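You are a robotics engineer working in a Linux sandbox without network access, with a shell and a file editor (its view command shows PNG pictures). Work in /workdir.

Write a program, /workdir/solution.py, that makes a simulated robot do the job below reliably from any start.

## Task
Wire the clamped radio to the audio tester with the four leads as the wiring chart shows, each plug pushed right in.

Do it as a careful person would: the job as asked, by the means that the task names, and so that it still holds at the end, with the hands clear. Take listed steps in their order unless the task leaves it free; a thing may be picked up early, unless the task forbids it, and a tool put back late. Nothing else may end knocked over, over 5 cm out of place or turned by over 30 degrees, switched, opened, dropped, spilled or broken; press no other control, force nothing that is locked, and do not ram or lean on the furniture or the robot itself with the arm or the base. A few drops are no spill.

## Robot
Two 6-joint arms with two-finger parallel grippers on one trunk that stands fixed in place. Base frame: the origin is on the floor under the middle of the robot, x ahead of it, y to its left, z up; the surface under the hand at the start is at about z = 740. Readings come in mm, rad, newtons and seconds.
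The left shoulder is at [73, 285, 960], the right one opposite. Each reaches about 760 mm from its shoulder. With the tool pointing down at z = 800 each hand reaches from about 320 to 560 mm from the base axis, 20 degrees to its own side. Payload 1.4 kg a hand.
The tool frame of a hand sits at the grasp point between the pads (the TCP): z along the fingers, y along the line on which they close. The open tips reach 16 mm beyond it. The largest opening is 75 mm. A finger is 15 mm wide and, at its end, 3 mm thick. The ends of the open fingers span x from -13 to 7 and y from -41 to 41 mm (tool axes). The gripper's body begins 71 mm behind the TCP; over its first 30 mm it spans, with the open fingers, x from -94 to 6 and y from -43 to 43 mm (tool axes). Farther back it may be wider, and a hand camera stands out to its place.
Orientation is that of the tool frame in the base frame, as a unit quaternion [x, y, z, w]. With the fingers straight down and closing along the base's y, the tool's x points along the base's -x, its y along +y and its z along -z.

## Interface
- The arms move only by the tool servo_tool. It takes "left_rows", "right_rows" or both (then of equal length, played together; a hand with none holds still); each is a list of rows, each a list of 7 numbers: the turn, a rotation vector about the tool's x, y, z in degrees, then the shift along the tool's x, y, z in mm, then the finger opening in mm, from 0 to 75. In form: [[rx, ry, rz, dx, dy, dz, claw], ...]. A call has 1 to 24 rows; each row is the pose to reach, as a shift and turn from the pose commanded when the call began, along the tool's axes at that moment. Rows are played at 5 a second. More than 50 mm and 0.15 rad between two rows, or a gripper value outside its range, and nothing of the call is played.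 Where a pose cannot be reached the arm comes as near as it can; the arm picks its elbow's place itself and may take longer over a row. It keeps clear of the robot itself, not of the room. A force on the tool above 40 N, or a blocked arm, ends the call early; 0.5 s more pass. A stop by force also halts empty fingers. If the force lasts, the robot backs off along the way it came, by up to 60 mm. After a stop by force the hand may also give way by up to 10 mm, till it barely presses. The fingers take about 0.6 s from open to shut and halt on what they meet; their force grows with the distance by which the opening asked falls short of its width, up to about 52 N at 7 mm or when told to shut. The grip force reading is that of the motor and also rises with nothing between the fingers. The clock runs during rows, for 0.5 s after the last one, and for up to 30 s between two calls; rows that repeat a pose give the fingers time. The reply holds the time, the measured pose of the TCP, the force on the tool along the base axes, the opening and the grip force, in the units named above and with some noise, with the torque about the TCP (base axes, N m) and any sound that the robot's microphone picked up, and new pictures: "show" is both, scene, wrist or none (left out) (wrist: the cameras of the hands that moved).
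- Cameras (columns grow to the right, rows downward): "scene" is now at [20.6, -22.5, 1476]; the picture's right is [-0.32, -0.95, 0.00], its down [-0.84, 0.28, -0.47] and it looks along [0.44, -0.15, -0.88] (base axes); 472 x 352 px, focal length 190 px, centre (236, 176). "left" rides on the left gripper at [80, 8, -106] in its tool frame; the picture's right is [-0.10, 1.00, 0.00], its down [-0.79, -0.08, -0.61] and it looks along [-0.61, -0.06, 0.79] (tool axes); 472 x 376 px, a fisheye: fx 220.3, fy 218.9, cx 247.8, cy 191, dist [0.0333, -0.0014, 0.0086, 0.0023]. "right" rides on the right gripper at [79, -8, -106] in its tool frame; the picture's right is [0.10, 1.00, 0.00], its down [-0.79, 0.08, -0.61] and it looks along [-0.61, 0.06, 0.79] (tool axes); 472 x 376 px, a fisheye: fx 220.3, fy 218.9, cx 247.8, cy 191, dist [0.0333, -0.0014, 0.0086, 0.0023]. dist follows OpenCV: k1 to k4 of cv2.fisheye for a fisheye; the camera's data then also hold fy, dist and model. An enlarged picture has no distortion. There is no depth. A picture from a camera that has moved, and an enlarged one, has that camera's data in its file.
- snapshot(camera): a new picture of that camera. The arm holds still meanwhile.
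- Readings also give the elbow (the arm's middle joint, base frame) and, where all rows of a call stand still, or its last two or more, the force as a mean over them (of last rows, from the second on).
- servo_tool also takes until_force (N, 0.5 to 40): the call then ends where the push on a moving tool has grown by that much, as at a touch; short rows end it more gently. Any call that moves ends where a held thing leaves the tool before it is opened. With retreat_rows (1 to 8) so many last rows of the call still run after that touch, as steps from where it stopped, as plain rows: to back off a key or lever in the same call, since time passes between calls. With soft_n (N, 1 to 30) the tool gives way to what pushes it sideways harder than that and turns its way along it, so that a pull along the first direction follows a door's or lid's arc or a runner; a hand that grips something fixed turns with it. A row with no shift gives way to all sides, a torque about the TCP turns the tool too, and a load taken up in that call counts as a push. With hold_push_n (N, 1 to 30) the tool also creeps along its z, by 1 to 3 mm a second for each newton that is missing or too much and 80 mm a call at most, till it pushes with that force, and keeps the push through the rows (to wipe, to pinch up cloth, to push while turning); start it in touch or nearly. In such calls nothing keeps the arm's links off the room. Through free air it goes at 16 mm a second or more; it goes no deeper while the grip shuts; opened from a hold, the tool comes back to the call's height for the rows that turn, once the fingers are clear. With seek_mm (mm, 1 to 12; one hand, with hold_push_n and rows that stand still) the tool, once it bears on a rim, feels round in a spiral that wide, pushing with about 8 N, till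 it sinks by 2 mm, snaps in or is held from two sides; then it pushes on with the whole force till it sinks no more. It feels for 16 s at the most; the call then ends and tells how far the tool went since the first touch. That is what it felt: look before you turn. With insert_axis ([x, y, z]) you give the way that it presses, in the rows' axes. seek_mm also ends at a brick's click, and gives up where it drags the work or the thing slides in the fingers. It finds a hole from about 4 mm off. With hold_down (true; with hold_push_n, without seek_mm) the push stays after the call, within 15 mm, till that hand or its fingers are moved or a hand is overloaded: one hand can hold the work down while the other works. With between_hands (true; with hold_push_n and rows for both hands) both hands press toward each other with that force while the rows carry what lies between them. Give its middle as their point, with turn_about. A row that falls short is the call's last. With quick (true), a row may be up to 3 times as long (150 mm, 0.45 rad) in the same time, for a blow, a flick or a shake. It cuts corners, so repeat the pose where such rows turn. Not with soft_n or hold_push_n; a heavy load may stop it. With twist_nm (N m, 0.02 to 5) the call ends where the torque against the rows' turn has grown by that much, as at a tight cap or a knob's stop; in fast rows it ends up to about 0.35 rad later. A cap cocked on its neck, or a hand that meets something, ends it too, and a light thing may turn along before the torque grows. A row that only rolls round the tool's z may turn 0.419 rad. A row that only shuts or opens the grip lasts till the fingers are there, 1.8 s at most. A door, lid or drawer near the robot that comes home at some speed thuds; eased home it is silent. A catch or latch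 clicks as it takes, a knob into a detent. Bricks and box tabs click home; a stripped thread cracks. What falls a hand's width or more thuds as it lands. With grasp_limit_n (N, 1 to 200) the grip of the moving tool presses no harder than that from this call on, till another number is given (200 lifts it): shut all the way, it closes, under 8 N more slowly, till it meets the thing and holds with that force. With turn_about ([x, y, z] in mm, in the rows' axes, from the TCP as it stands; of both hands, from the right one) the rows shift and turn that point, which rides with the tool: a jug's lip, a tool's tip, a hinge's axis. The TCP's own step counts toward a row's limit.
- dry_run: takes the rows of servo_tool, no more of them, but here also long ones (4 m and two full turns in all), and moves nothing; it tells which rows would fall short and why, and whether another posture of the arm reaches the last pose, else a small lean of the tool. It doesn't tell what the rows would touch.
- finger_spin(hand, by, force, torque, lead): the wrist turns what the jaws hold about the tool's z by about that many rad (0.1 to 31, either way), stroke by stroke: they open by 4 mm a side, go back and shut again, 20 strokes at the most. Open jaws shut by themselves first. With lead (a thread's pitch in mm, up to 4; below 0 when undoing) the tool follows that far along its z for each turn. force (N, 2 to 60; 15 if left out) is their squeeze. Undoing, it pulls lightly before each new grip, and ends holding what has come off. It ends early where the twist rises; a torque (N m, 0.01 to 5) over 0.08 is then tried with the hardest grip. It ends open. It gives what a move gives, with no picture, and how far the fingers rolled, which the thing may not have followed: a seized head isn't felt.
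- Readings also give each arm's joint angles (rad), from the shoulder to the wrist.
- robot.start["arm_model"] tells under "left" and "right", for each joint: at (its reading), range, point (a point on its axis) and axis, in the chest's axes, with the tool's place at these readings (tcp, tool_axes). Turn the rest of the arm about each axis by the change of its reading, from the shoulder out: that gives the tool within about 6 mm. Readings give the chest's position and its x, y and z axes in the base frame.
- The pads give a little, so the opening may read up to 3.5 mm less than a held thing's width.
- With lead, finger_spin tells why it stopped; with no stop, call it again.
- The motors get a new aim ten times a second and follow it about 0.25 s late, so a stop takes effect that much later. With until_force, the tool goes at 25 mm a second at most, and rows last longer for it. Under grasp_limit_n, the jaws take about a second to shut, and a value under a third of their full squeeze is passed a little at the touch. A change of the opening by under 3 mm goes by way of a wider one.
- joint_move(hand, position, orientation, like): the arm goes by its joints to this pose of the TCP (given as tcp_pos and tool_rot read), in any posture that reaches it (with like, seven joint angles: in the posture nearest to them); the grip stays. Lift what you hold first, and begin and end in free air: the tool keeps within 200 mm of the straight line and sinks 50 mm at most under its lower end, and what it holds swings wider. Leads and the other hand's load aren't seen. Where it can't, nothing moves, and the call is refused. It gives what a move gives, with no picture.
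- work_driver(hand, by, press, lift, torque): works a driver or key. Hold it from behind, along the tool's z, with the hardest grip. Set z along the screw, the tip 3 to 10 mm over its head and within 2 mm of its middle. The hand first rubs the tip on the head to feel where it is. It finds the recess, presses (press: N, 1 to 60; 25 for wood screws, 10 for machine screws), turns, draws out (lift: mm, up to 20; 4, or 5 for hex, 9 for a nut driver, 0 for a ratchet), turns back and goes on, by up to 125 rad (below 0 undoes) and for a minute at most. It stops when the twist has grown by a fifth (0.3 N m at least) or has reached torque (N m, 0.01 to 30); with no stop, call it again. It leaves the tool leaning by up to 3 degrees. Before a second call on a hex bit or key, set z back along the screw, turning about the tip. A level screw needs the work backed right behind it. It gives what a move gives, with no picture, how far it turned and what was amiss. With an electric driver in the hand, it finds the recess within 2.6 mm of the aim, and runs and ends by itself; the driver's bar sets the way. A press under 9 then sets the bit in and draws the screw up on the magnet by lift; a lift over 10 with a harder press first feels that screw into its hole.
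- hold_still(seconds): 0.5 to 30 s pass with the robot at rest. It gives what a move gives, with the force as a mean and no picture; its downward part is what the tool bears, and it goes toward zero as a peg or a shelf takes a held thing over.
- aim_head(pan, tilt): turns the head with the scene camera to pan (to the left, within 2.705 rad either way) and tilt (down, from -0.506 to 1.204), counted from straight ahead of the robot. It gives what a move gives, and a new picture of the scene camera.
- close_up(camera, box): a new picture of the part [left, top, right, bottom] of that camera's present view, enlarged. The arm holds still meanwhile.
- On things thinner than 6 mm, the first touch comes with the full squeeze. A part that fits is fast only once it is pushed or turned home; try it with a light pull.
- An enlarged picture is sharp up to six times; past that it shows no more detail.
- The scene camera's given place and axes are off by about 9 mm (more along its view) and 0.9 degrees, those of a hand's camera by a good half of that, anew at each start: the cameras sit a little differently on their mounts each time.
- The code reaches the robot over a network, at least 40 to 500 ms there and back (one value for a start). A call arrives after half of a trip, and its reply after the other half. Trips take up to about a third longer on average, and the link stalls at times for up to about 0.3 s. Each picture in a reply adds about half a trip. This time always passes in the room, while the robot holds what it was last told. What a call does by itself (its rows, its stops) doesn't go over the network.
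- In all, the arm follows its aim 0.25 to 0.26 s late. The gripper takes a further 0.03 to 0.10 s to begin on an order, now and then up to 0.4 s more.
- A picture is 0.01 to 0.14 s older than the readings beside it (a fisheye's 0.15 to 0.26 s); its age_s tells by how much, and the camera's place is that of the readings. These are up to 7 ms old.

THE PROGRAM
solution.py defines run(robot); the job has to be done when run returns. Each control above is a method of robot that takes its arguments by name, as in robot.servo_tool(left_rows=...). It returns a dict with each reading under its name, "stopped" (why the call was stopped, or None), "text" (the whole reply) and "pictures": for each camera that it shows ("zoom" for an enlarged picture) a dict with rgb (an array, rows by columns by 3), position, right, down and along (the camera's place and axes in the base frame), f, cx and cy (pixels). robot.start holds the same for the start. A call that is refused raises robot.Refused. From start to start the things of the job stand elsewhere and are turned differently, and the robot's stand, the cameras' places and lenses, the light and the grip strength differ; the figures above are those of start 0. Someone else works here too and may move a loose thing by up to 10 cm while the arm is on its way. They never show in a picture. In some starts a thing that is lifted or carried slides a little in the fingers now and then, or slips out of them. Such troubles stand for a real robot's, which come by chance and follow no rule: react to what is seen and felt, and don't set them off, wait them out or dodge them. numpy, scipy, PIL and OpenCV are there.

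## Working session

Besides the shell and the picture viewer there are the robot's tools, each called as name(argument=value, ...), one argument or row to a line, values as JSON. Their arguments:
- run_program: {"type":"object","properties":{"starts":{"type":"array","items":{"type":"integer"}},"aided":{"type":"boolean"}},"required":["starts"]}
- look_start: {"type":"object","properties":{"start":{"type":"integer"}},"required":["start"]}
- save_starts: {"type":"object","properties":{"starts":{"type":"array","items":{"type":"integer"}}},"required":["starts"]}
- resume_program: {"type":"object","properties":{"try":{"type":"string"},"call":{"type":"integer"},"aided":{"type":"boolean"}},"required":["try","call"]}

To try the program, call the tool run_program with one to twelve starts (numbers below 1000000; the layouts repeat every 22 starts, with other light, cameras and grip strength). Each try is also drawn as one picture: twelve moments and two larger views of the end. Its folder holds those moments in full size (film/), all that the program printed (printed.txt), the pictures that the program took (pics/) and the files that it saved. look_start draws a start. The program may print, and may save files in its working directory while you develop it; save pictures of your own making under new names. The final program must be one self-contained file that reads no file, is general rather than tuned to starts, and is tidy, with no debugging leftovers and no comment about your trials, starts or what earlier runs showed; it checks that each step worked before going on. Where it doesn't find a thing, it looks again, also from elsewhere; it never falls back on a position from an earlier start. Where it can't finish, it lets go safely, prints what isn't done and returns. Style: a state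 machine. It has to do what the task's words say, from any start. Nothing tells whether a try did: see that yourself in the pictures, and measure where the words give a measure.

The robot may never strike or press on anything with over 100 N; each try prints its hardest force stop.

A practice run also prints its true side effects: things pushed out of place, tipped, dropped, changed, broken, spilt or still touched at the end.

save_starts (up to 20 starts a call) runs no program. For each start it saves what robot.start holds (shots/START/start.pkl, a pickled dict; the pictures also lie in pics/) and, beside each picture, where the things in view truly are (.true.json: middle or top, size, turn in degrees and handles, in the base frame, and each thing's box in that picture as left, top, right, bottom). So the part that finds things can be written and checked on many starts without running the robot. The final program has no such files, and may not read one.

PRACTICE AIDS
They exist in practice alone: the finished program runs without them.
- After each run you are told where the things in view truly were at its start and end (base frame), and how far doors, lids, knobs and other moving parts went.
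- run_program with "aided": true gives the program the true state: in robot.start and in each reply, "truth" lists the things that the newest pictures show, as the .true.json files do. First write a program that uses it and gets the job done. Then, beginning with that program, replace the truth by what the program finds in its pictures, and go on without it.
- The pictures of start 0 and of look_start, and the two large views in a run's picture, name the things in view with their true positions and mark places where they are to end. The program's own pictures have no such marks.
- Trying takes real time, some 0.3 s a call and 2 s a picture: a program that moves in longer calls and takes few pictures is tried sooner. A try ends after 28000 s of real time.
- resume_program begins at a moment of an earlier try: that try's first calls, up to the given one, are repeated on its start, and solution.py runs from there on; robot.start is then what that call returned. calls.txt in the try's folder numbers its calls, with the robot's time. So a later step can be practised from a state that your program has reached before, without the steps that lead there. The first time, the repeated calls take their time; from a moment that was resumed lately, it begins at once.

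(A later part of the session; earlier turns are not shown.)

```bash
cd /workdir; wc -l dev/parts/*.py; cat dev/parts/70_machine.py
```

```text
    49 dev/parts/00_head.py
    85 dev/parts/10_geometry.py
   162 dev/parts/20_view.py
   193 dev/parts/30_scene.py
    73 dev/parts/35_chart.py
   164 dev/parts/40_plug.py
   112 dev/parts/45_panel.py
   244 dev/parts/50_arm.py
   323 dev/parts/60_plan.py
   554 dev/parts/70_machine.py
  1959 total
# ---------------------------------------------------------------- the state machine

class State(Enum):
    SURVEY = auto()
    LEARN = auto()
    READ_CHART = auto()
    CHOOSE = auto()
    LOOK_AGAIN = auto()
    INSPECT = auto()
    TUG = auto()
    APPROACH = auto()
    GRASP = auto()
    RELAY = auto()
    CARRY = auto()
    LINE_UP = auto()
    ENTER = auto()
    PUSH = auto()
    REGRIP = auto()
    SEAT = auto()
    BACK_OFF = auto()
    RELEASE = auto()
    RECOVER = auto()
    FINISH = auto()
    DONE = auto()


class Wiring:
    """Each state is the method of its name, which gives the next state."""
    HEAD_POSES = ((-0.2, 1.0), (0.1, 0.9), (-0.4, 0.9), (-0.2, 0.75))          # pan, tilt
    ROUNDS = 70
    SEARCH = ((0, 0), (0, 1.8), (0, -1.8), (0, 0), (1.8, 0), (-1.8, 0), (0, 0), (0, 3.4), (0, -3.4))        # left, up
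    PRESSES = (((19, 0.0), (24, 0.07), (29, 0.03)),         # force and dip: with the grip taken on the mat,
               ((25, 0.0), (30, 0.0), (32, -0.03)))         # and with one taken in the socket

    def __init__(self, robot):
        self.robot = robot
        self.arms = [Arm(robot, side) for side in ("right", "left")]
        self.work = self.planner = self.job = None
        self.end = None                             # the colour and the unit that are being worked on
        self.scene = None                           # the head's newest view
        self.scene_offset = np.zeros(3)             # from the head's map to the hands'
        self.plug = None                            # the lying plug, as the hand's camera sees it
        self.grip = self.first_grip = None          # the held plug in the tool frame: now, and as the fingers shut
        self.seen = self.miss = None                # the panel, and the pin's tip in its socket, at the last sight
        self.effort = None                          # the force and the dip of the press that made the plug snap in
        self.regripped = False                      # whether the grip was taken in the socket
        self.rounds = self.snaps = self.blanks = 0

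    def run(self):
        state = State.SURVEY
        while state is not State.DONE:
            try:
                state = getattr(self, state.name.lower())()
            except (Interrupted, self.robot.Refused, ValueError, IndexError) as trouble:
                print(f"{state.name}: {trouble}")
                self.rounds += 1
                if state is State.FINISH:
                    return
                state = State.RECOVER if self.rounds <= self.ROUNDS + 2 else State.FINISH

    # ---- helpers

    def turn_head(self):
        """Aims the head at the bench, another way after each look that was in vain."""
        pan, tilt = self.HEAD_POSES[self.blanks % len(self.HEAD_POSES)]
        self.scene = View(self.robot.aim_head(pan=pan, tilt=tilt)["pictures"]["scene"])

    def scene_zoom(self, points):
        box = self.scene.frame(np.asarray(points) - self.scene_offset)
        return View(self.robot.close_up(camera="scene", box=box)["pictures"]["zoom"], self.scene_offset, self.scene.mat)

    def park(self, arm):
        if apart(arm.tool, arm.forward(arm.rest)[0])[0] > 30:
            arm.climb()
            arm.swing(*([arm.rest] if self.work is None else self.work.route(arm, arm.rest)))

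    def arrive(self, arm, T, opening):
        """Brings the empty hand to T from above."""
        arm.climb()
        top = arm.angles(arm.within_reach(at_height(T, max(T[2, 3], TRAVEL_Z))))
        arm.swing(*self.work.route(arm, top), opening=opening)
        arm.go(T)

    def lay_down(self, arm, spot):
        """Lowers the held plug onto the mat at `spot` and lets go of it."""
        tool = arm.within_reach(spot @ inv(self.grip))
        arm.travel(arm.within_reach(at_height(tool, max(tool[2, 3] + 35, arm.aim[2, 3]))))
        arm.go(shifted(tool, [0, 0, 18]))
        arm.touch_down(tool)
        arm.grip(OPEN + 6)
        self.grip = None

    def sight(self, reach=8):
        """Looks at the held plug and the panel. `miss` is where its tip is: depth in the socket, left, up."""
        arm, colour, name = self.job.arm, self.job.colour, self.job.unit
        panel, plug = self.work.panels[name], arm.tool @ self.grip
        half, foot, top = FACE[name]
        y = SOCKETS[self.work.sockets[name][colour], 1]
        window = corners([0], np.clip([y - 112, y + 112], -half - 6, half + 6), [-32, top + 8])
        body = cuboid(plug, -PLUG_HALF, PLUG_HALF)
        view = arm.look(np.vstack([place(self.seen, window), cuboid(plug, -PLUG_HALF - 6, PLUG_HALF + 6)]))
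        pin = cuboid(plug, (15, -4, -4), (15 + PIN_LENGTH[colour], 4, 4))
        seen = panel.track(view, view.cover(*arm.fingers(), body, pin, margin=3), self.seen, reach)
        if seen is None:
            return None
        self.seen = seen
        tip = place(inv(seen @ self.work.in_socket(colour, name)) @ plug, [PLUG_HALF[0] + PIN_LENGTH[colour], 0, 0])
        self.miss = tip - [PLUG_HALF[0], 0, 0]
        return view

    @property
    def aside(self):
        """Where to aim, from the middle of the hole: somewhere else after each miss, and high with the long pin, which dips."""
        return np.add(self.SEARCH[self.work.misses[self.end] % len(self.SEARCH)], (0, 1.2 * (self.job.colour == "black")))

    @property
    def holds_plug(self):
        return abs(self.job.arm.gap - PLUG_GAP) < 1.2

    @property
    def snapped(self):
        return self.job.arm.heard["snap"] > self.snaps

    @property
    def cramped(self):
        """Whether the fingers bear on the panel, by the last sight."""
        edge = place(inv(self.seen) @ self.job.arm.tool, np.linspace(FINGER[1], FINGER[10], 60))
        return edge[edge[:, 2] < FACE[self.job.unit][2] + 2, 0].max(initial=-np.inf) > -0.5

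    def tool_at(self, depth, aside=(0, 0)):
        """Where the tool must be, by the last sight, for the pin's tip to be at this depth in line with the socket."""
        socket = self.work.in_socket(self.job.colour, self.job.unit, PIN_LENGTH[self.job.colour] - depth)
        return self.seen @ socket @ pose([0, *aside]) @ inv(self.grip)

    def pushing(self, tool, force):
        return self.job.arm.pressing(tool, (tool @ self.grip)[:3, 3], force * self.seen[:3, 0])

    def shut_on(self, plug):
        """Shuts the fingers gently on the plug at this pose, which they square and centre."""
        held = inv(self.job.arm.tool) @ plug
        along, across = unit(held[:3, 0] * [1, 0, 1]), [0, np.sign(held[1, 1]), 0]
        self.job.arm.grip(0, grasp_limit_n=10)
        self.grip = self.first_grip = pose(held[:3, 3] * [1, 0, 1], np.column_stack([along, across, np.cross(along, across)]))

    def measure_grip(self):
        """Finds the plug in the fingers, tipped down to stand out against the mat, and checks that it can be pushed home."""
        arm, colour = self.job.arm, self.job.colour
        spot = pose(self.work.socket(colour, self.job.unit, PIN_LENGTH[colour] + 70)[:3, 3] + [0, 0, CARRY_Z + 12 - SOCKET_Z])
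        tools = [spot @ pose(rotation=turn([0, share * self.job.hold.lean, 0])) @ inv(self.grip) for share in (0.8, 0.6, 0.4, 0.2)]
        arm.travel(next((T for T in tools if arm.reaches(T)), tools[-1]))
        view = arm.look(cuboid(arm.tool @ self.grip, -PLUG_HALF - 10, PLUG_HALF + [PIN_LENGTH[colour] + 6, 10, 10]))
        plug = PlugFinder(view, colour).in_hand(arm.tool @ self.first_grip)
        if plug is None or not self.holds_plug:
            raise Interrupted("the plug is not seen in the fingers")
        self.grip = inv(arm.tool) @ plug
        fingers = place(inv(self.grip), arm.points(arm.gap))
        if fingers[fingers[:, 2] < 27, 0].max() > PLUG_HALF[0] - 1:
            raise Interrupted("the plug sits too far back in the fingers")

    # ---- states

    def survey(self):
        """Folds the arms away and finds the bench and both rows of sockets."""
        self.scene_offset = np.zeros(3)
        for arm in self.arms:
            arm.opening = OPEN
            self.park(arm)
        self.turn_head()
        bench = find_bench(self.scene)
        if bench is None:
            raise Interrupted("the bench is not seen")
        panels = []
        for guess in find_units(self.scene_zoom(bench.part(0, 520, 0, 1)), bench):
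            view = self.scene_zoom(cuboid(guess, (-30, -135, -45), (20, 135, 35)))
            holes = find_holes(view, guess)
            if holes is not None:
                row = view.on_level(holes, SOCKET_Z)
                panels.append(level_pose(row.mean(0), np.arctan2(*(row[0] - row[3])[1::-1]) - np.pi / 2))
        if len(panels) != 2:
            raise Interrupted("the radio and the tester are not both seen")
        self.work = Workplace(bench, {name: Panel(name, T) for name, T in zip(UNITS, panels)})
        return State.LEARN

    def calibrate(self, arm):
        """Finds where the hand's camera truly sits, from the fingertips against the mat."""
        side, bench = np.sign(arm.pivots[0, 1]), self.work.bench
        y = np.clip(100 * side, bench.right + 150, bench.left - 150)
        for back, inward in product((150, 110), (0, 50, -35, 110)):
            if arm.camera_offset is None:
                self.arrive(arm, pose([self.work.face_x - back, y - side * inward, TRAVEL_Z - 20], leaning(0.0)), 55)
                view = arm.look(place(arm.tool, corners([7], [-45, 45], [-15, 35])))
                arm.camera_offset = camera_offset(view, arm.tool, arm.gap)
        if arm.camera_offset is None:
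            raise Interrupted("the fingertips are not seen")

    def learn(self):
        """Looks at both panels from close by, and shifts the head's map to where the hand finds them."""
        arm, shifts = self.arms[0], []
        self.calibrate(arm)
        for panel in self.work.panels.values():
            rough = panel.pose
            for back, up in ((70, 72), (80, 90), (100, 95), (60, 105)):
                tool = panel.pose @ pose([-back, 0, up], leaning(0.7))
                arm.travel(tool, 75)
                view = arm.look(cuboid(panel.pose, (0, -120, -62), (0, 120, 36)))
                seen = panel.learn(view, view.cover(*arm.fingers(), margin=2))
                if seen is not None:
                    away = panel.pose[:3, :3] @ seen[:3, :3].T @ (seen[:3, 3] - arm.tool[:3, 3])
                    panel.pose = pose([*(arm.tool[:3, 3] + away)[:2], SOCKET_Z], panel.pose[:3, :3])
                    shifts.append(panel.pose[:3, 3] - rough[:3, 3])
                    break
            else:
                raise Interrupted(f"the {panel.name}'s sockets are not made out")
        self.scene_offset = np.mean(shifts, 0)
        self.work.bench = self.work.bench.moved(self.scene_offset)
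        for turned in np.linspace(-0.6, -1.1, 6):
            joints = np.r_[turned, arm.FOLDED[1:]]
            if self.work.clearance(arm, arm.forward(joints)[0]) > 52:
                arm.rest = joints
        arm.opening = OPEN
        self.park(arm)
        return State.READ_CHART

    def read_chart(self):
        """Matches the words on the chart to the labels over the sockets."""
        behind = self.work.panels["radio"].pose
        for low, high in (((200, -480, 20), (340, 200, 300)), ((150, -600, 0), (400, 300, 350)),
                          ((220, -380, 40), (320, 100, 260))):
            view = self.scene_zoom(cuboid(behind, low, high))
            frame = chart_frame(view)
            if frame is None:
                continue
            to_pixels, drop = frame
            rim = to_pixels(corners([-0.85, 1.85], [min(0, drop) - 0.4, max(0, drop) + 0.4], [0])[:, :2])
            words = read_chart(self.scene_zoom(view.origin + 800 * view.ray(rim)))
            sockets = words and {name: match_sockets(words, panel) for name, panel in self.work.panels.items()}
            if sockets and all(sockets.values()):
                self.work.sockets = sockets
                return State.CHOOSE
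        raise Interrupted("the wiring chart cannot be read")

    def observe(self):
        bench = self.work.bench
        views = [self.scene_zoom(bench.part(*part)) for part in ((0, 300, 0, 0.52), (0, 300, 0.48, 1))]
        if any(("black", name) not in self.work.seated for name in UNITS) or self.work.failures:
            views.append(self.scene_zoom(bench.part(230, 560, 0, 0.52)))
        hands = [place(arm.tool, arm.points(arm.gap)) for arm in self.arms]
        return Layout(views, bench, [cuboid(*solid) for solid in self.work.solids()] + hands)

    def choose(self):
        """Looks over the bench with the hands out of the way, and picks the next step."""
        self.end = None
        for arm in self.arms:
            self.park(arm)
        self.rounds += 1
        if self.rounds > self.ROUNDS:
            return State.FINISH
        if len(self.work.seated) == len(ENDS) or any(arm.heard["pop"] for arm in self.arms):
            return State.INSPECT
        self.planner = Planner(self.work, self.observe(), self.arms)
        self.job = self.planner.choose()
        if self.job is None:
            return State.LOOK_AGAIN
        self.end, self.miss = (self.job.colour, self.job.unit), None
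        self.calibrate(self.job.arm)
        return State.TUG if isinstance(self.job, Tug) else State.APPROACH

    def look_again(self):
        """With no step found, forgets what was ruled out and turns the head for another view."""
        self.blanks += 1
        if self.blanks > 3 * len(self.HEAD_POSES):
            print("Looking again did not help.")
            return State.FINISH
        if self.work is None or not self.work.sockets:
            return State.SURVEY
        self.work.phantoms, self.work.fumbles = [], Counter()
        self.turn_head()
        return State.CHOOSE

    def presence(self, colour, name):
        """How well the head sees a plug of this colour in its socket, from 0 to 1."""
        T = self.work.socket(colour, name)
        view = self.scene_zoom(cuboid(T, (-110, -70, -10), (40, 70, 10)))
        fill = colour_maps(view.image, view.mat, 0.7)[colour].astype(np.float32)
        body = corners(np.arange(-12, 13, 4), [-4, 0, 4], [4])
        shifts = corners(np.arange(-12, 13, 2), np.arange(-12, 13, 2), [0])
        return pick(fill, view.project(place(T, body + shifts[:, None]))).mean(1).max()

    def inspect(self):
        """At the end, and when a plug was heard coming out: looks which plugs are still in their sockets."""
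        for arm in self.arms:
            arm.heard["pop"] = 0
        self.work.seated = {end for end in self.work.seated if self.presence(*end) > 0.5}
        return State.FINISH if len(self.work.seated) == len(ENDS) else State.CHOOSE

    def find_cable(self, pinch):
        """The pinching pose, moved onto the cable as the hand's camera sees it."""
        tips = place(pinch, [2, 0, 14])
        points = tips + corners(np.arange(-40, 41.0), np.arange(-40, 41.0), [0])
        view = self.job.arm.look(points)
        fill = colour_maps(view.image, view.mat)[self.job.colour] * (view.cover(*self.job.arm.fingers(), margin=6) == 0)
        points = points[pick(fill.astype(np.float32), view.project(points)) > 0.5]
        if len(points) < 60:
            raise Interrupted("the cable is not seen")
        return shifted(pinch, (cable_pose(points, tips)[:3, 3] - tips) * [1, 1, 0])

    def tug(self):
        """Pinches a cable gently and draws its plug to a better place."""
        arm = self.job.arm
        self.arrive(arm, shifted(self.job.tool, [0, 0, HOVER]), PINCH_OPEN)
        pinch = self.find_cable(self.job.tool)
        arm.go(shifted(pinch, [0, 0, 20]))
        arm.touch_down(pinch)
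        arm.play([shifted(arm.aim, [0, 0, -4])] * 2, 10)
        arm.grip(PINCHED)
        if arm.squeeze < 0.6 or arm.gap > 9:
            raise Interrupted("no cable is between the fingers")
        raised = shifted(arm.tool, [0, 0, 14])
        arm.go(raised, shifted(raised, self.job.pull), shifted(raised, self.job.pull - [0, 0, 8]), stride=15)
        arm.go(arm.aim, shifted(arm.aim, [0, 0, 15]), opening=OPEN, stride=5)
        self.work.fumbles[self.end] = 0
        self.work.failures[self.end] += 1
        self.work.setbacks.append(self.job)
        return State.CHOOSE

    def find_plug(self, guess, radius):
        arm, reach = self.job.arm, [radius + 24, radius + 16, 8]
        finder = PlugFinder(arm.look(cuboid(guess, np.negative(reach), reach)), self.job.colour)
        plug = finder.on_bench(guess, radius)
        return plug if plug is not None and (radius < 20 or finder.has_cable(plug)) else None

    def approach(self):
        """Finds the plug with the hand's camera, and plans anew if it does not lie as the head saw it."""
        job = self.job
        self.arrive(job.arm, shifted(job.tool, [0, 0, HOVER]), OPEN)
        self.work.fumbles[self.end] += 1
        self.plug = self.find_plug(job.plug, 44)
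        if self.plug is None:
            self.work.phantoms.append(job)
            raise Interrupted("the plug is not seen from close by")
        moved = norm((self.plug - job.plug)[:2, 3]) > 28
        lying = level_pose([*(self.plug if moved else job.plug)[:2, 3], PLUG_Z], heading(self.plug))
        if moved or apart(lying, job.plug)[1] > 0.25:
            job = self.planner.job(*self.end, lying, [job.arm])
        if job is None:
            raise Interrupted("the plug cannot be gripped as it lies")
        self.job = self.planner.squared(job, np.arctan2(self.plug[2, 1], self.plug[2, 2]))
        return State.GRASP

    def grasp(self):
        """Lowers the fingers around the plug, each step corrected by a picture, and shuts them.

        A finger may meet the mat or a cable early, so the leeway grows with each step that was meant to be the last."""
        arm, hold, plug, lows = self.job.arm, self.job.hold.pose, self.plug, 0
        for step in range(9):
            off = place(inv(level_pose(plug[:3, 3], heading(plug))), arm.tool[:3, 3]) - hold[:3, 3] + [0, 0, 0.7]
            if (np.abs(off) < np.array([3, 4.5, 3]) + np.clip(lows - 1, 0, 2) * np.array([1.5, 0.75, 2.2])).all():
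                break
            if step == 8 or lows == 5:
                raise Interrupted("the fingers do not get down to the plug")
            height = 0 if (np.abs(off) < [9, 5 + step / 3, 30]).all() else 19
            lows += height == 0
            yaw = heading(plug if off[2] > 10 else arm.tool @ inv(hold))
            target = arm.leading(shifted(level_pose(plug[:3, 3], yaw) @ hold, [0, 0, height]))
            if height:
                arm.go(target, stride=12)
            else:
                arm.go(target, stride=5, until_force=18)
            found = self.find_plug(plug, 12)
            plug = plug if found is None else found
        self.shut_on(plug)
        arm.go(shifted(arm.aim, [0, 0, 10]), stride=4, grasp_limit_n=200)
        if not self.holds_plug:
            self.grip = None
            raise Interrupted("the fingers did not shut on the plug alone")
        self.seen = self.work.panels[self.job.unit].pose
        self.lift(arm, plug)
        return State.CARRY if self.job.spot is None else State.RELAY

    def lift(self, arm, plug):
        """Draws the plug back from under cables that its pin would hook, and raises it clear of the units."""
        back = shifted(arm.aim, -(8 + PIN_LENGTH[self.job.colour]) * plug[:3, 0])
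        if self.work.clearance(arm, back) < 2 or not arm.reaches(back, shifted(back, [0, 0, 70])):
            back = arm.aim
        away = min(0.0, self.work.face_x - 75 - (back @ self.grip)[0, 3])
        arm.go(back, shifted(back, [0.3 * away, 0, 25]), shifted(back, [away, 0, CARRY_Z - PLUG_Z - 10]), stride=20)

    def relay(self):
        self.lay_down(self.job.arm, self.job.spot)
        self.work.fumbles[self.end] = 0
        return State.CHOOSE

    def carry(self):
        """Brings the plug before its socket, above the cables that cross there, and finds both."""
        arm = self.job.arm
        self.measure_grip()
        self.work.fumbles[self.end], self.snaps, self.regripped = 0, arm.heard["snap"], False
        before = self.work.socket(*self.end, PIN_LENGTH[self.job.colour] + 32) @ inv(self.grip)
        for offset in ((0, 0, 36), (0, 0, 50), (0, 0, 16), (0, 25, 30), (0, -25, 30)):
            arm.go(arm.within_reach(shifted(before, offset)))
            if self.sight(44):
                return State.LINE_UP
        raise Interrupted("the panel is not recognised")

    def line_up(self):
        """Nears the socket in steps, each corrected by a picture, till the tip is just before the hole.

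        It comes down close to the panel, so that crossing cables end up under the plug; after a miss it presses them lower."""
        arm, aside = self.job.arm, self.aside
        heights = (self.miss[2], -12) if self.work.misses[self.end] else (self.miss[2],)
        arm.go(*(self.tool_at(-13, (0, up)) for up in heights), self.tool_at(-13, aside), stride=6)
        for step in range(7):
            if not self.sight() and not self.sight(24):
                raise Interrupted("the panel was lost from view")
            if step == 6 or 2 < -self.miss[0] < 10 and norm(self.miss[1:] - aside) < 2:
                break
            arm.go(arm.leading(self.tool_at(-6, aside)), stride=5)
        if norm(self.miss[1:] - aside) > 7 or self.miss[0] < -22:
            raise Interrupted("something holds the plug back")
        return State.ENTER

    def enter(self):
        """Sets the pin into the hole with a light push."""
        arm, depth = self.job.arm, max(4, PIN_LENGTH[self.job.colour] - 16)
        aim = arm.leading(self.tool_at(depth, self.aside))
        arm.play(through(arm.aim, aim, stride=3) + through(aim, self.pushing(aim, 3.5), stride=10))
        self.sight()
        landed = self.miss[0] > depth - 8 and min(norm(self.miss[1:]), norm(self.miss[1:] - self.aside)) < 2.8 + depth / 15
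        return State.PUSH if landed or self.snapped else State.BACK_OFF

    def press(self, force, dip):
        """Pushes the plug toward home in one swell of force, its nose tipped by `dip` against the way it tends to bind.

        The peak is kept short, or the arm would count as blocked. Tells whether the force ebbed as gently as it rose."""
        arm, colour = self.job.arm, self.job.colour
        home = self.tool_at(max(PIN_LENGTH[colour], self.miss[0]))
        tipped = home @ self.grip @ pose(rotation=turn([0, -dip if colour == "black" else dip, 0])) @ inv(self.grip)
        *swell, top = [self.pushing(tipped, level) for level in (4.5, 9, 13.5, 18, force)]
        return arm.strain(through(arm.aim, *swell, stride=30) + through(swell[-1], top, top, swell[-1], stride=145)
                          + through(swell[-1], swell[1], home, stride=48))

    def push(self):
        """Pushes, harder each time, till the plug snaps in."""
        for force, dip in self.PRESSES[self.regripped]:
            self.press(force, dip)
            seen = self.sight()
            if self.snapped:
                self.work.seated.add(self.end)
                self.effort = force, dip
                return State.SEAT
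            if seen and (self.miss[0] < 3 or norm(self.miss[1:]) > 3 + self.miss[0] / 7):
                return State.BACK_OFF
            if self.cramped:
                break
        return State.REGRIP if self.miss[0] > 0.56 * PIN_LENGTH[self.job.colour] and not self.regripped else State.BACK_OFF

    def regrip(self):
        """Lets the plug settle in its socket and grips it anew, with the hand leaning well away from the panel."""
        arm, depth, length = self.job.arm, self.miss[0], PIN_LENGTH[self.job.colour]
        arm.play(straight(arm.aim, arm.tool))
        arm.grip(OPEN)
        holds = [Hold(0.8), Hold(0.7), self.job.hold.upright]
        hold = next((hold for hold in holds if arm.reaches(self.work.socket(*self.end, 10) @ hold.pose)), holds[-1])
        self.grip, target = inv(hold.pose), np.array([min(depth, length) - 3, 0, -1])
        for _ in range(5):
            arm.go(arm.leading(self.tool_at(target[0], target[1:])), stride=5)
            if (self.sight() or self.sight(24)) and (np.abs(self.miss - target) < 2.5).all():
                break
        self.shut_on(self.seen @ self.work.in_socket(*self.end, length - depth))
        arm.grip(0, grasp_limit_n=200)
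        if not arm.holding:
            raise Interrupted("the plug is not found again in its socket")
        self.sight()
        self.regripped = True
        return State.PUSH

    def seat(self):
        """Presses the plug right home, harder than it took to snap in, and checks that it stays there.

        After a hard push the check is stricter, for the snap may have come of a cable squashed against the panel."""
        length, (force, dip) = PIN_LENGTH[self.job.colour], self.effort
        for level in (min(force + 4, 32), force, 19):
            gentle = self.press(level, dip)
            seen = self.sight()
            if gentle and self.miss[0] > length - 2:
                break
        if self.cramped and not self.regripped:
            return State.REGRIP
        if seen and length - self.miss[0] > (1.4 if force > 26 and self.work.misses[self.end] < 3 else 4.5):
            return State.BACK_OFF
        return State.RELEASE

    def withdraw(self):
        """Draws the pin straight back, harder each time that it is seen to be still in the socket."""
        arm = self.job.arm
        for force in (7, 12, 17, 22, 27):
            here, clear = arm.tool, shifted(arm.tool, -(max(self.miss[0], 0) + 16) * self.seen[:3, 0])
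            pull = through(here, self.pushing(here, -force), clear) if self.miss[0] > 3 else straight(here, clear, 12)
            arm.strain(through(arm.aim, here, stride=12) + pull)
            if not self.sight(24) or self.miss[0] < -4:
                self.work.seated.discard(self.end)
                self.miss = None
                return
        raise Interrupted("the plug is stuck half way")

    def back_off(self):
        """After a miss, begins anew; now and then from the mat, with a new grip."""
        self.withdraw()
        self.work.misses[self.end] += 1
        if self.regripped or self.work.misses[self.end] % 3 == 0:
            raise Interrupted("the plug does not go in")
        return State.CARRY

    def release(self):
        arm = self.job.arm
        arm.play(straight(arm.aim, arm.tool))
        self.grip = None
        arm.grip(OPEN)
        arm.go(arm.aim @ pose([0, 0, -35]), stride=12)
        return State.CHOOSE

    def recover(self):
        """Lays down what is still held, and counts the failure against its end."""
        if self.work is None or not self.work.sockets:
            return State.LOOK_AGAIN
        if self.end is None:
            return State.CHOOSE
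        arm = self.job.arm
        self.work.failures[self.end] += 1
        self.work.setbacks.append(self.job)
        try:
            if self.grip is not None and arm.holding:
                if self.miss is not None and self.miss[0] > -8:
                    self.withdraw()
                self.lay_down(arm, self.planner.spare_spot(*self.end, arm.tool @ self.grip))
        finally:
            self.grip = None
        arm.grip(OPEN, grasp_limit_n=200)
        return State.CHOOSE

    def finish(self):
        """Takes the hands away and tells what is not done."""
        for colour, name in ENDS:
            if self.work is None or (colour, name) not in self.work.seated:
                print(f"Not done: the {colour} lead is not in the {name}.")
        for arm in self.arms:
            if arm.opening < OPEN:
                arm.grip(OPEN)
            self.park(arm)
        return State.DONE


def run(robot):
    Wiring(robot).run()
```

```bash
cd /workdir; cat dev/parts/50_arm.py; cat tmp/exp10.py; cat dev/mkexp.py
```

```text
# ---------------------------------------------------------------- arms

class Interrupted(Exception):
    """A move ended early, or has no way."""


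class Arm:
    """One arm. Its joints are soft, so the pose that it aims at and the pose that it reads are kept apart."""
    JOINTS = [0, 1, 3, 4, 5, 6]
    STIFFNESS = np.array([80e3, 80e3, 80e3, 10e3, 10e3, 10e3])          # N mm per rad
    FRICTION = np.array([3.5, 10, 5, 6.5, 4.5, 5]) / 1000               # by so much a joint trails its aim
    WORKING = np.array([0.3, 0.5, 1.5, 1.0, 1.57, 0.0])
    FOLDED = np.array([-0.5, -0.5, 2.2, 1.2, 1.57, 0.0])

    def __init__(self, robot, side):
        self.robot, self.side = robot, side
        model, chest = robot.start["arm_model"][side], np.array(robot.start["chest position"])
        self.zero, self.limits = np.array(model["at"])[self.JOINTS], np.array(model["range"])[self.JOINTS]
        self.pivots, self.axes = np.array(model["point"])[self.JOINTS] + chest, unit(model["axis"])[self.JOINTS]
        self.zero_pose = pose(model["tcp"] + chest, Rotation.from_matrix(np.array(model["tool_axes"]).T).as_matrix())
        self._read(robot.start)
        self.aim, self.opening = self.tool, float(np.clip(self.gap, 0, 75))
        self.lens, self.lens_tool = View(robot.start["pictures"][side]), self.tool
        self.camera_offset = None
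        self.rest = self.FOLDED.copy()
        self.lag, self.unsure = np.zeros(6), True
        self.heard = Counter()

    def _read(self, reply):
        side = self.side
        self.tool = pose(reply[f"{side}_tcp_pos"], Rotation.from_quat(reply[f"{side}_tool_rot"]).as_matrix())
        self.joints = np.array(reply[f"{side}_joint angles"])[self.JOINTS]
        self.gap, self.squeeze = reply[f"{side}_finger_gap"], reply[f"{side}_grasp_force"]

    def _call(self, control, **arguments):
        reply = control(**arguments)
        self.heard.update(re.findall(r"\w+", str(reply.get("heard"))))
        return reply

    @property
    def holding(self):
        return self.opening == 0 and self.gap > 10

    def forward(self, joints):
        """The tool's pose at these joint angles, and its Jacobian."""
        T, pivots, axes = np.eye(4), [], []
        for pivot, axis, angle in zip(self.pivots, self.axes, joints - self.zero):
            pivots.append(place(T, pivot))
            axes.append(T[:3, :3] @ axis)
            rotation = turn(axis * angle)
            T = T @ pose(pivot - rotation @ pivot, rotation)
        T = T @ self.zero_pose
        return T, np.vstack([np.cross(axes, T[:3, 3] - np.array(pivots)).T, np.transpose(axes)])

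    def solve(self, T, margin=0.0):
        """Joint angles that reach T and keep `margin` from their limits and from a straight elbow, or None."""
        low, high = self.limits[:, 0] + margin, self.limits[:, 1] - margin
        low[2] = 0.3 + 3 * margin
        joints, weights = self.WORKING, np.array([1, 1, 1, 200, 200, 200])
        for _ in range(30):
            there, jacobian = self.forward(joints)
            error = weights * np.r_[T[:3, 3] - there[:3, 3], turn_of(T[:3, :3] @ there[:3, :3].T)]
            if norm(error) < 0.05:
                return joints
            jacobian = jacobian * weights[:, None]
            step = np.linalg.solve(jacobian.T @ jacobian + 4 * np.eye(6), jacobian.T @ error)
            joints = np.clip(joints + step * min(1, 0.5 / np.abs(step).max()), low, high)
        return None

    def reaches(self, *poses):
        return all(self.solve(T, 0.1) is not None for T in poses)

    def within_reach(self, T):
        """T, drawn toward the shoulder where the arm cannot reach it as it is."""
        inward = unit((self.pivots[0] - T[:3, 3]) * [1, 1, 0])
        poses = [shifted(T, step * inward) for step in (0, 20, 40, 70)]
        return next((X for X in poses if self.solve(X) is not None), poses[-1])

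    def unsteadiness(self, T):
        """How prone the arm is to sway at T, with its elbow near straight or its wrist bent far sideways."""
        joints = self.angles(T)
        return ramp(joints[2], 1.0, 0.6) + 0.18 * ramp(abs(joints[4] - np.pi / 2), 0.42, 0.55)

    def points(self, gap):
        """Points that fill the fingers, the gripper's body, the camera and the wrist, in the tool frame."""
        fingers = [lattice([np.interp(z, [-55, 16], [-70, -3]), 0, z], [7, np.interp(z, [-55, -5, 16], [25, 7, 3]), z])
                   for z in np.linspace(-66, 16, 9)]
        finger = np.vstack(fingers) + [0, gap / 2, 0]
        camera = place(inv(self.lens_tool), self.lens.origin) + [5, 0, -6]
        return np.vstack([finger, finger * [1, -1, 1], lattice([-94, -43, -101], [6, 43, -71]),
                          lattice(camera - 22, camera + 22), lattice([-85, -48, -240], [5, 48, -101], 30)])

    def play(self, poses, opening=None, **options):
        """Aims at these poses in turn, and tells whether it got through. A stop not asked for raises Interrupted."""
        self.opening = self.opening if opening is None else float(opening)
        for first in range(0, len(poses), 24):
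            part = poses[first:first + 24]
            steps = [inv(self.aim) @ T for T in part]
            rows = [np.r_[np.degrees(turn_of(D[:3, :3])), D[:3, 3], self.opening].tolist() for D in steps]
            reply = self._call(self.robot.servo_tool, **{f"{self.side}_rows": rows}, **options)
            self._read(reply)
            self.aim = self.tool if reply["stopped"] else part[-1]
            if reply["stopped"]:
                self.unsure = True
                if "until_force" not in options:
                    raise Interrupted(reply["stopped"])
                return False
        return True

    def strain(self, poses):
        """Plays poses that bend the joints against a held thing, and tells whether no stop cut them short."""
        try:
            return self.play(poses, quick=True)
        except Interrupted:
            if not self.holding:
                raise
            return False

    def turns(self, A, B):
        """How far the joints turn to take the tool from A to B, both near where it is."""
        weights = np.array([1, 1, 1, 200, 200, 200])
        way = np.r_[B[:3, 3] - A[:3, 3], turn_of(B[:3, :3] @ A[:3, :3].T)]
        return np.linalg.lstsq(self.forward(self.joints)[1] * weights[:, None], way * weights, rcond=0.01)[0]

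    def turned(self, T, turns):
        """T carried along with the tool when the joints turn so far."""
        return self.forward(self.joints + turns)[0] @ inv(self.forward(self.joints)[0]) @ T

    def glide(self, poses, opening=None, **options):
        """Plays poses that end in free air. Where the tool comes to rest tells anew where the robot truly aims."""
        way = [self.aim] + poses
        if not self.play(poses, opening, **options):
            return
        for A, B in list(zip(way, way[1:]))[-4:]:
            self.lag = np.clip(self.lag + self.turns(A, B), -self.FRICTION, self.FRICTION)
        surprise = self.lag - self.turns(self.tool, self.aim)
        if not self.unsure and apart(way[0], way[-1])[0] < 55:
            surprise = 0.5 * np.clip(surprise, -0.012, 0.012)
        self.aim, self.unsure = self.turned(self.aim, surprise), False

    def go(self, *poses, opening=None, stride=30.0, **options):
        self.glide(through(self.aim, *poses, stride=stride), opening, **options)

    def grip(self, opening, **options):
        self.play([self.aim] * 2, opening, **options)

    def touch_down(self, T):
        """Lowers the hand from above T till it bears on the mat; a stop well above T comes from the joints' friction."""
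        for _ in range(4):
            self.play(straight(self.aim, shifted(T, [0, 0, -24]), 4), until_force=4)
            if self.tool[2, 3] < T[2, 3] + 6.5:
                break

    def arc(self, postures, count):
        """The tool's poses while the joints turn evenly from here through these postures."""
        start = self.solve(self.aim)
        postures = [self.joints if start is None else start, *postures]
        return [self.forward(q)[0] for a, b in zip(postures, postures[1:]) for q in np.linspace(a, b, count)]

    def swing(self, *postures, opening=None):
        way, stops = self.arc(postures, 200), [self.aim]
        for T, following in zip(way, way[1:]):
            if (np.array(apart(stops[-1], following)) > (40, 0.12)).any():
                stops.append(T)
        self.glide(through(*stops, way[-1], stride=49), opening)

    def travel(self, T, opening=None):
        """Goes to T in a straight line if the arm can follow one, else by its joints."""
        if all(self.solve(X) is not None for X in straight(self.aim, T)):
            self.go(T, opening=opening)
        else:
            self.swing(self.angles(T), opening=opening)

    def climb(self):
        """Lifts a low hand to the travelling height."""
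        if self.tool[2, 3] < TRAVEL_Z - 15:
            self.go(self.within_reach(at_height(self.aim, TRAVEL_Z)))

    def angles(self, T):
        joints = self.solve(T)
        if joints is None:
            raise Interrupted("out of reach")
        return joints

    def leading(self, T):
        """The aim that brings the tool to T although its joints stick."""
        return self.turned(T, self.FRICTION * np.clip(self.turns(self.tool, T) / 0.004, -1, 1))

    def pressing(self, T, point, force):
        """The aim that bends the joints just so that the tool, held at T, bears on `point` with this force."""
        joints = self.angles(T)
        torques = self.forward(joints)[1].T @ np.r_[force, np.cross(point - T[:3, 3], force)]
        return self.forward(np.clip(joints + torques / self.STIFFNESS, *self.limits.T))[0]

    def look(self, points):
        """An enlarged picture of these points from the hand's camera, once the arm has stopped swaying."""
        offset = np.zeros(3) if self.camera_offset is None else self.camera_offset
        for attempt in range(4):
            if attempt:
                self._read(self._call(self.robot.hold_still, seconds=attempt))
            box = self.lens.frame(place(self.lens_tool, place(inv(self.tool), points) - offset))
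            picture = self._call(self.robot.close_up, camera=self.side, box=box)["pictures"]["zoom"]
            sway = picture["position"] - place(self.tool @ inv(self.lens_tool), self.lens.origin)
            self.tool = shifted(self.tool, sway)
            if norm(sway) < 1:
                break
        return View(picture, self.tool[:3, :3] @ offset, self.lens.mat)

    def fingers(self):
        return finger_bodies(self.tool, self.gap)


def leaning(lean):
    """The tool's axes in a plug's frame: fingers down, and tipped toward the pin by `lean`."""
    return turn([0, -lean, 0]) @ np.diag([-1.0, 1.0, -1.0])


@dataclass(frozen=True)
class Hold:
    """A way to grip a plug; with `backward` the hand is turned round, which serves only for moving the plug."""
    lean: float
    roll: float = 0.0
    backward: bool = False

    @property
    def cost(self):
        return (abs(self.lean - 0.58) + abs(self.roll)) / 0.44 + self.backward

    @property
    def pushes(self):
        return self.lean > LEAST_LEAN and not self.backward

    @property
    def upright(self):
        return replace(self, roll=0.0)

    @property
    def pose(self):
        """The tool's pose in the plug's frame: above cables on the mat, and short of the plug's front."""
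        axes = leaning(self.lean)
        heel, toe = axes @ FINGER[0], axes @ FINGER[1]
        ahead = min(4.0, 8.5 - 24.5 * np.tan(0.75 - self.lean)) if self.pushes else 4.0
        return (pose(rotation=turn([self.roll, 0, 0]) @ turn([0, 0, np.pi * self.backward]))
                @ pose([ahead - toe[0], 0, 4.3 - PLUG_HALF[2] - heel[2]], axes))
def run(robot):
    W, arm = restore(robot)
    W.job.hold = Hold(0.52)
    W.sight(); state = State.PUSH
    while state not in (State.CHOOSE, State.RECOVER):
        try: state = getattr(W, state.name.lower())()
        except Interrupted as e: print(e); break
    print(open('log.txt').read().replace('tilt [', '[').replace('  ', ' ')[-2600:])
"""usage: mkexp.py RUN START SIGHT_BEFORE_ENTER side body.py : resume experiment from just after ENTER's move"""
import sys, pickle, base64, zlib, glob, subprocess, numpy as np
run, start, n, side, body = sys.argv[1:6]
d = f'/workdir/runs/{run}/dbg'
st = pickle.load(open(f'/workdir/shots/{start}/start.pkl', 'rb'))
st = {k: v for k, v in st.items() if k != 'truth'}
s = pickle.load(open(f'{d}/{int(n):03d}_sight.pkl', 'rb')); s.pop('hidden')
lay = pickle.load(open(max(f for f in glob.glob(d + '/*_layout.pkl') if int(f.split('/')[-1][:3]) < int(n)), 'rb'))
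offs = [np.array(l.split('offset')[1].strip(' []\n').split(), float) for l in open(f'/workdir/runs/{run}/log.txt') if '] offset [' in l]
data = dict(start=st, sight=s, panels=pickle.load(open(d + '/panels.pkl', 'rb')), sockets=lay['sockets'], seated=lay['seated'], bench=lay['layout']['bench'], offset=offs[side == 'left'], side=side)
blob = base64.b64encode(zlib.compress(pickle.dumps(data))).decode()
subprocess.run(['bash', 'dev/build.sh', 'dev/hook.py'])
open('solution.py', 'a').write(f'''
import base64, zlib
DATA = pickle.loads(zlib.decompress(base64.b64decode("{blob}")))
def restore(robot):
    R = _Robot(robot); now = R.start; R.start = DATA['start']; W = DBG['W'] = Wiring(R); s = DATA['sight']
    panels = {{}}
    for k, v in DATA['panels'].items(): panels[k] = Panel(k, v['pose']); panels[k].__dict__.update(v)
    W.work = Workplace(Bench(*DATA['bench']), panels); W.work.sockets = DATA['sockets']; W.work.seated = DATA['seated']
    arm = W.arms[DATA['side'] == 'left']; arm.camera_offset = DATA['offset']
    from types import SimpleNamespace
    W.job = SimpleNamespace(arm=arm, colour=s['colour'], unit=s['name'], hold=Hold(0.6)); W.end = (s['colour'], s['name'])
    W.seen, W.grip, W.first_grip = s['T'], s['grip'], s['grip']
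    arm.tool = s['tool']; arm.joints = arm.solve(arm.tool)
    aim = arm.leading(W.tool_at(max(4, PIN_LENGTH[s['colour']] - 16), W.aside)); arm.aim = W.pushing(aim, 3.5); arm.opening = 0.0
    for a in W.arms: a._read(now)
    arm.unsure = False
    return W, arm
''' + open(body).read())
print(len(blob))
```

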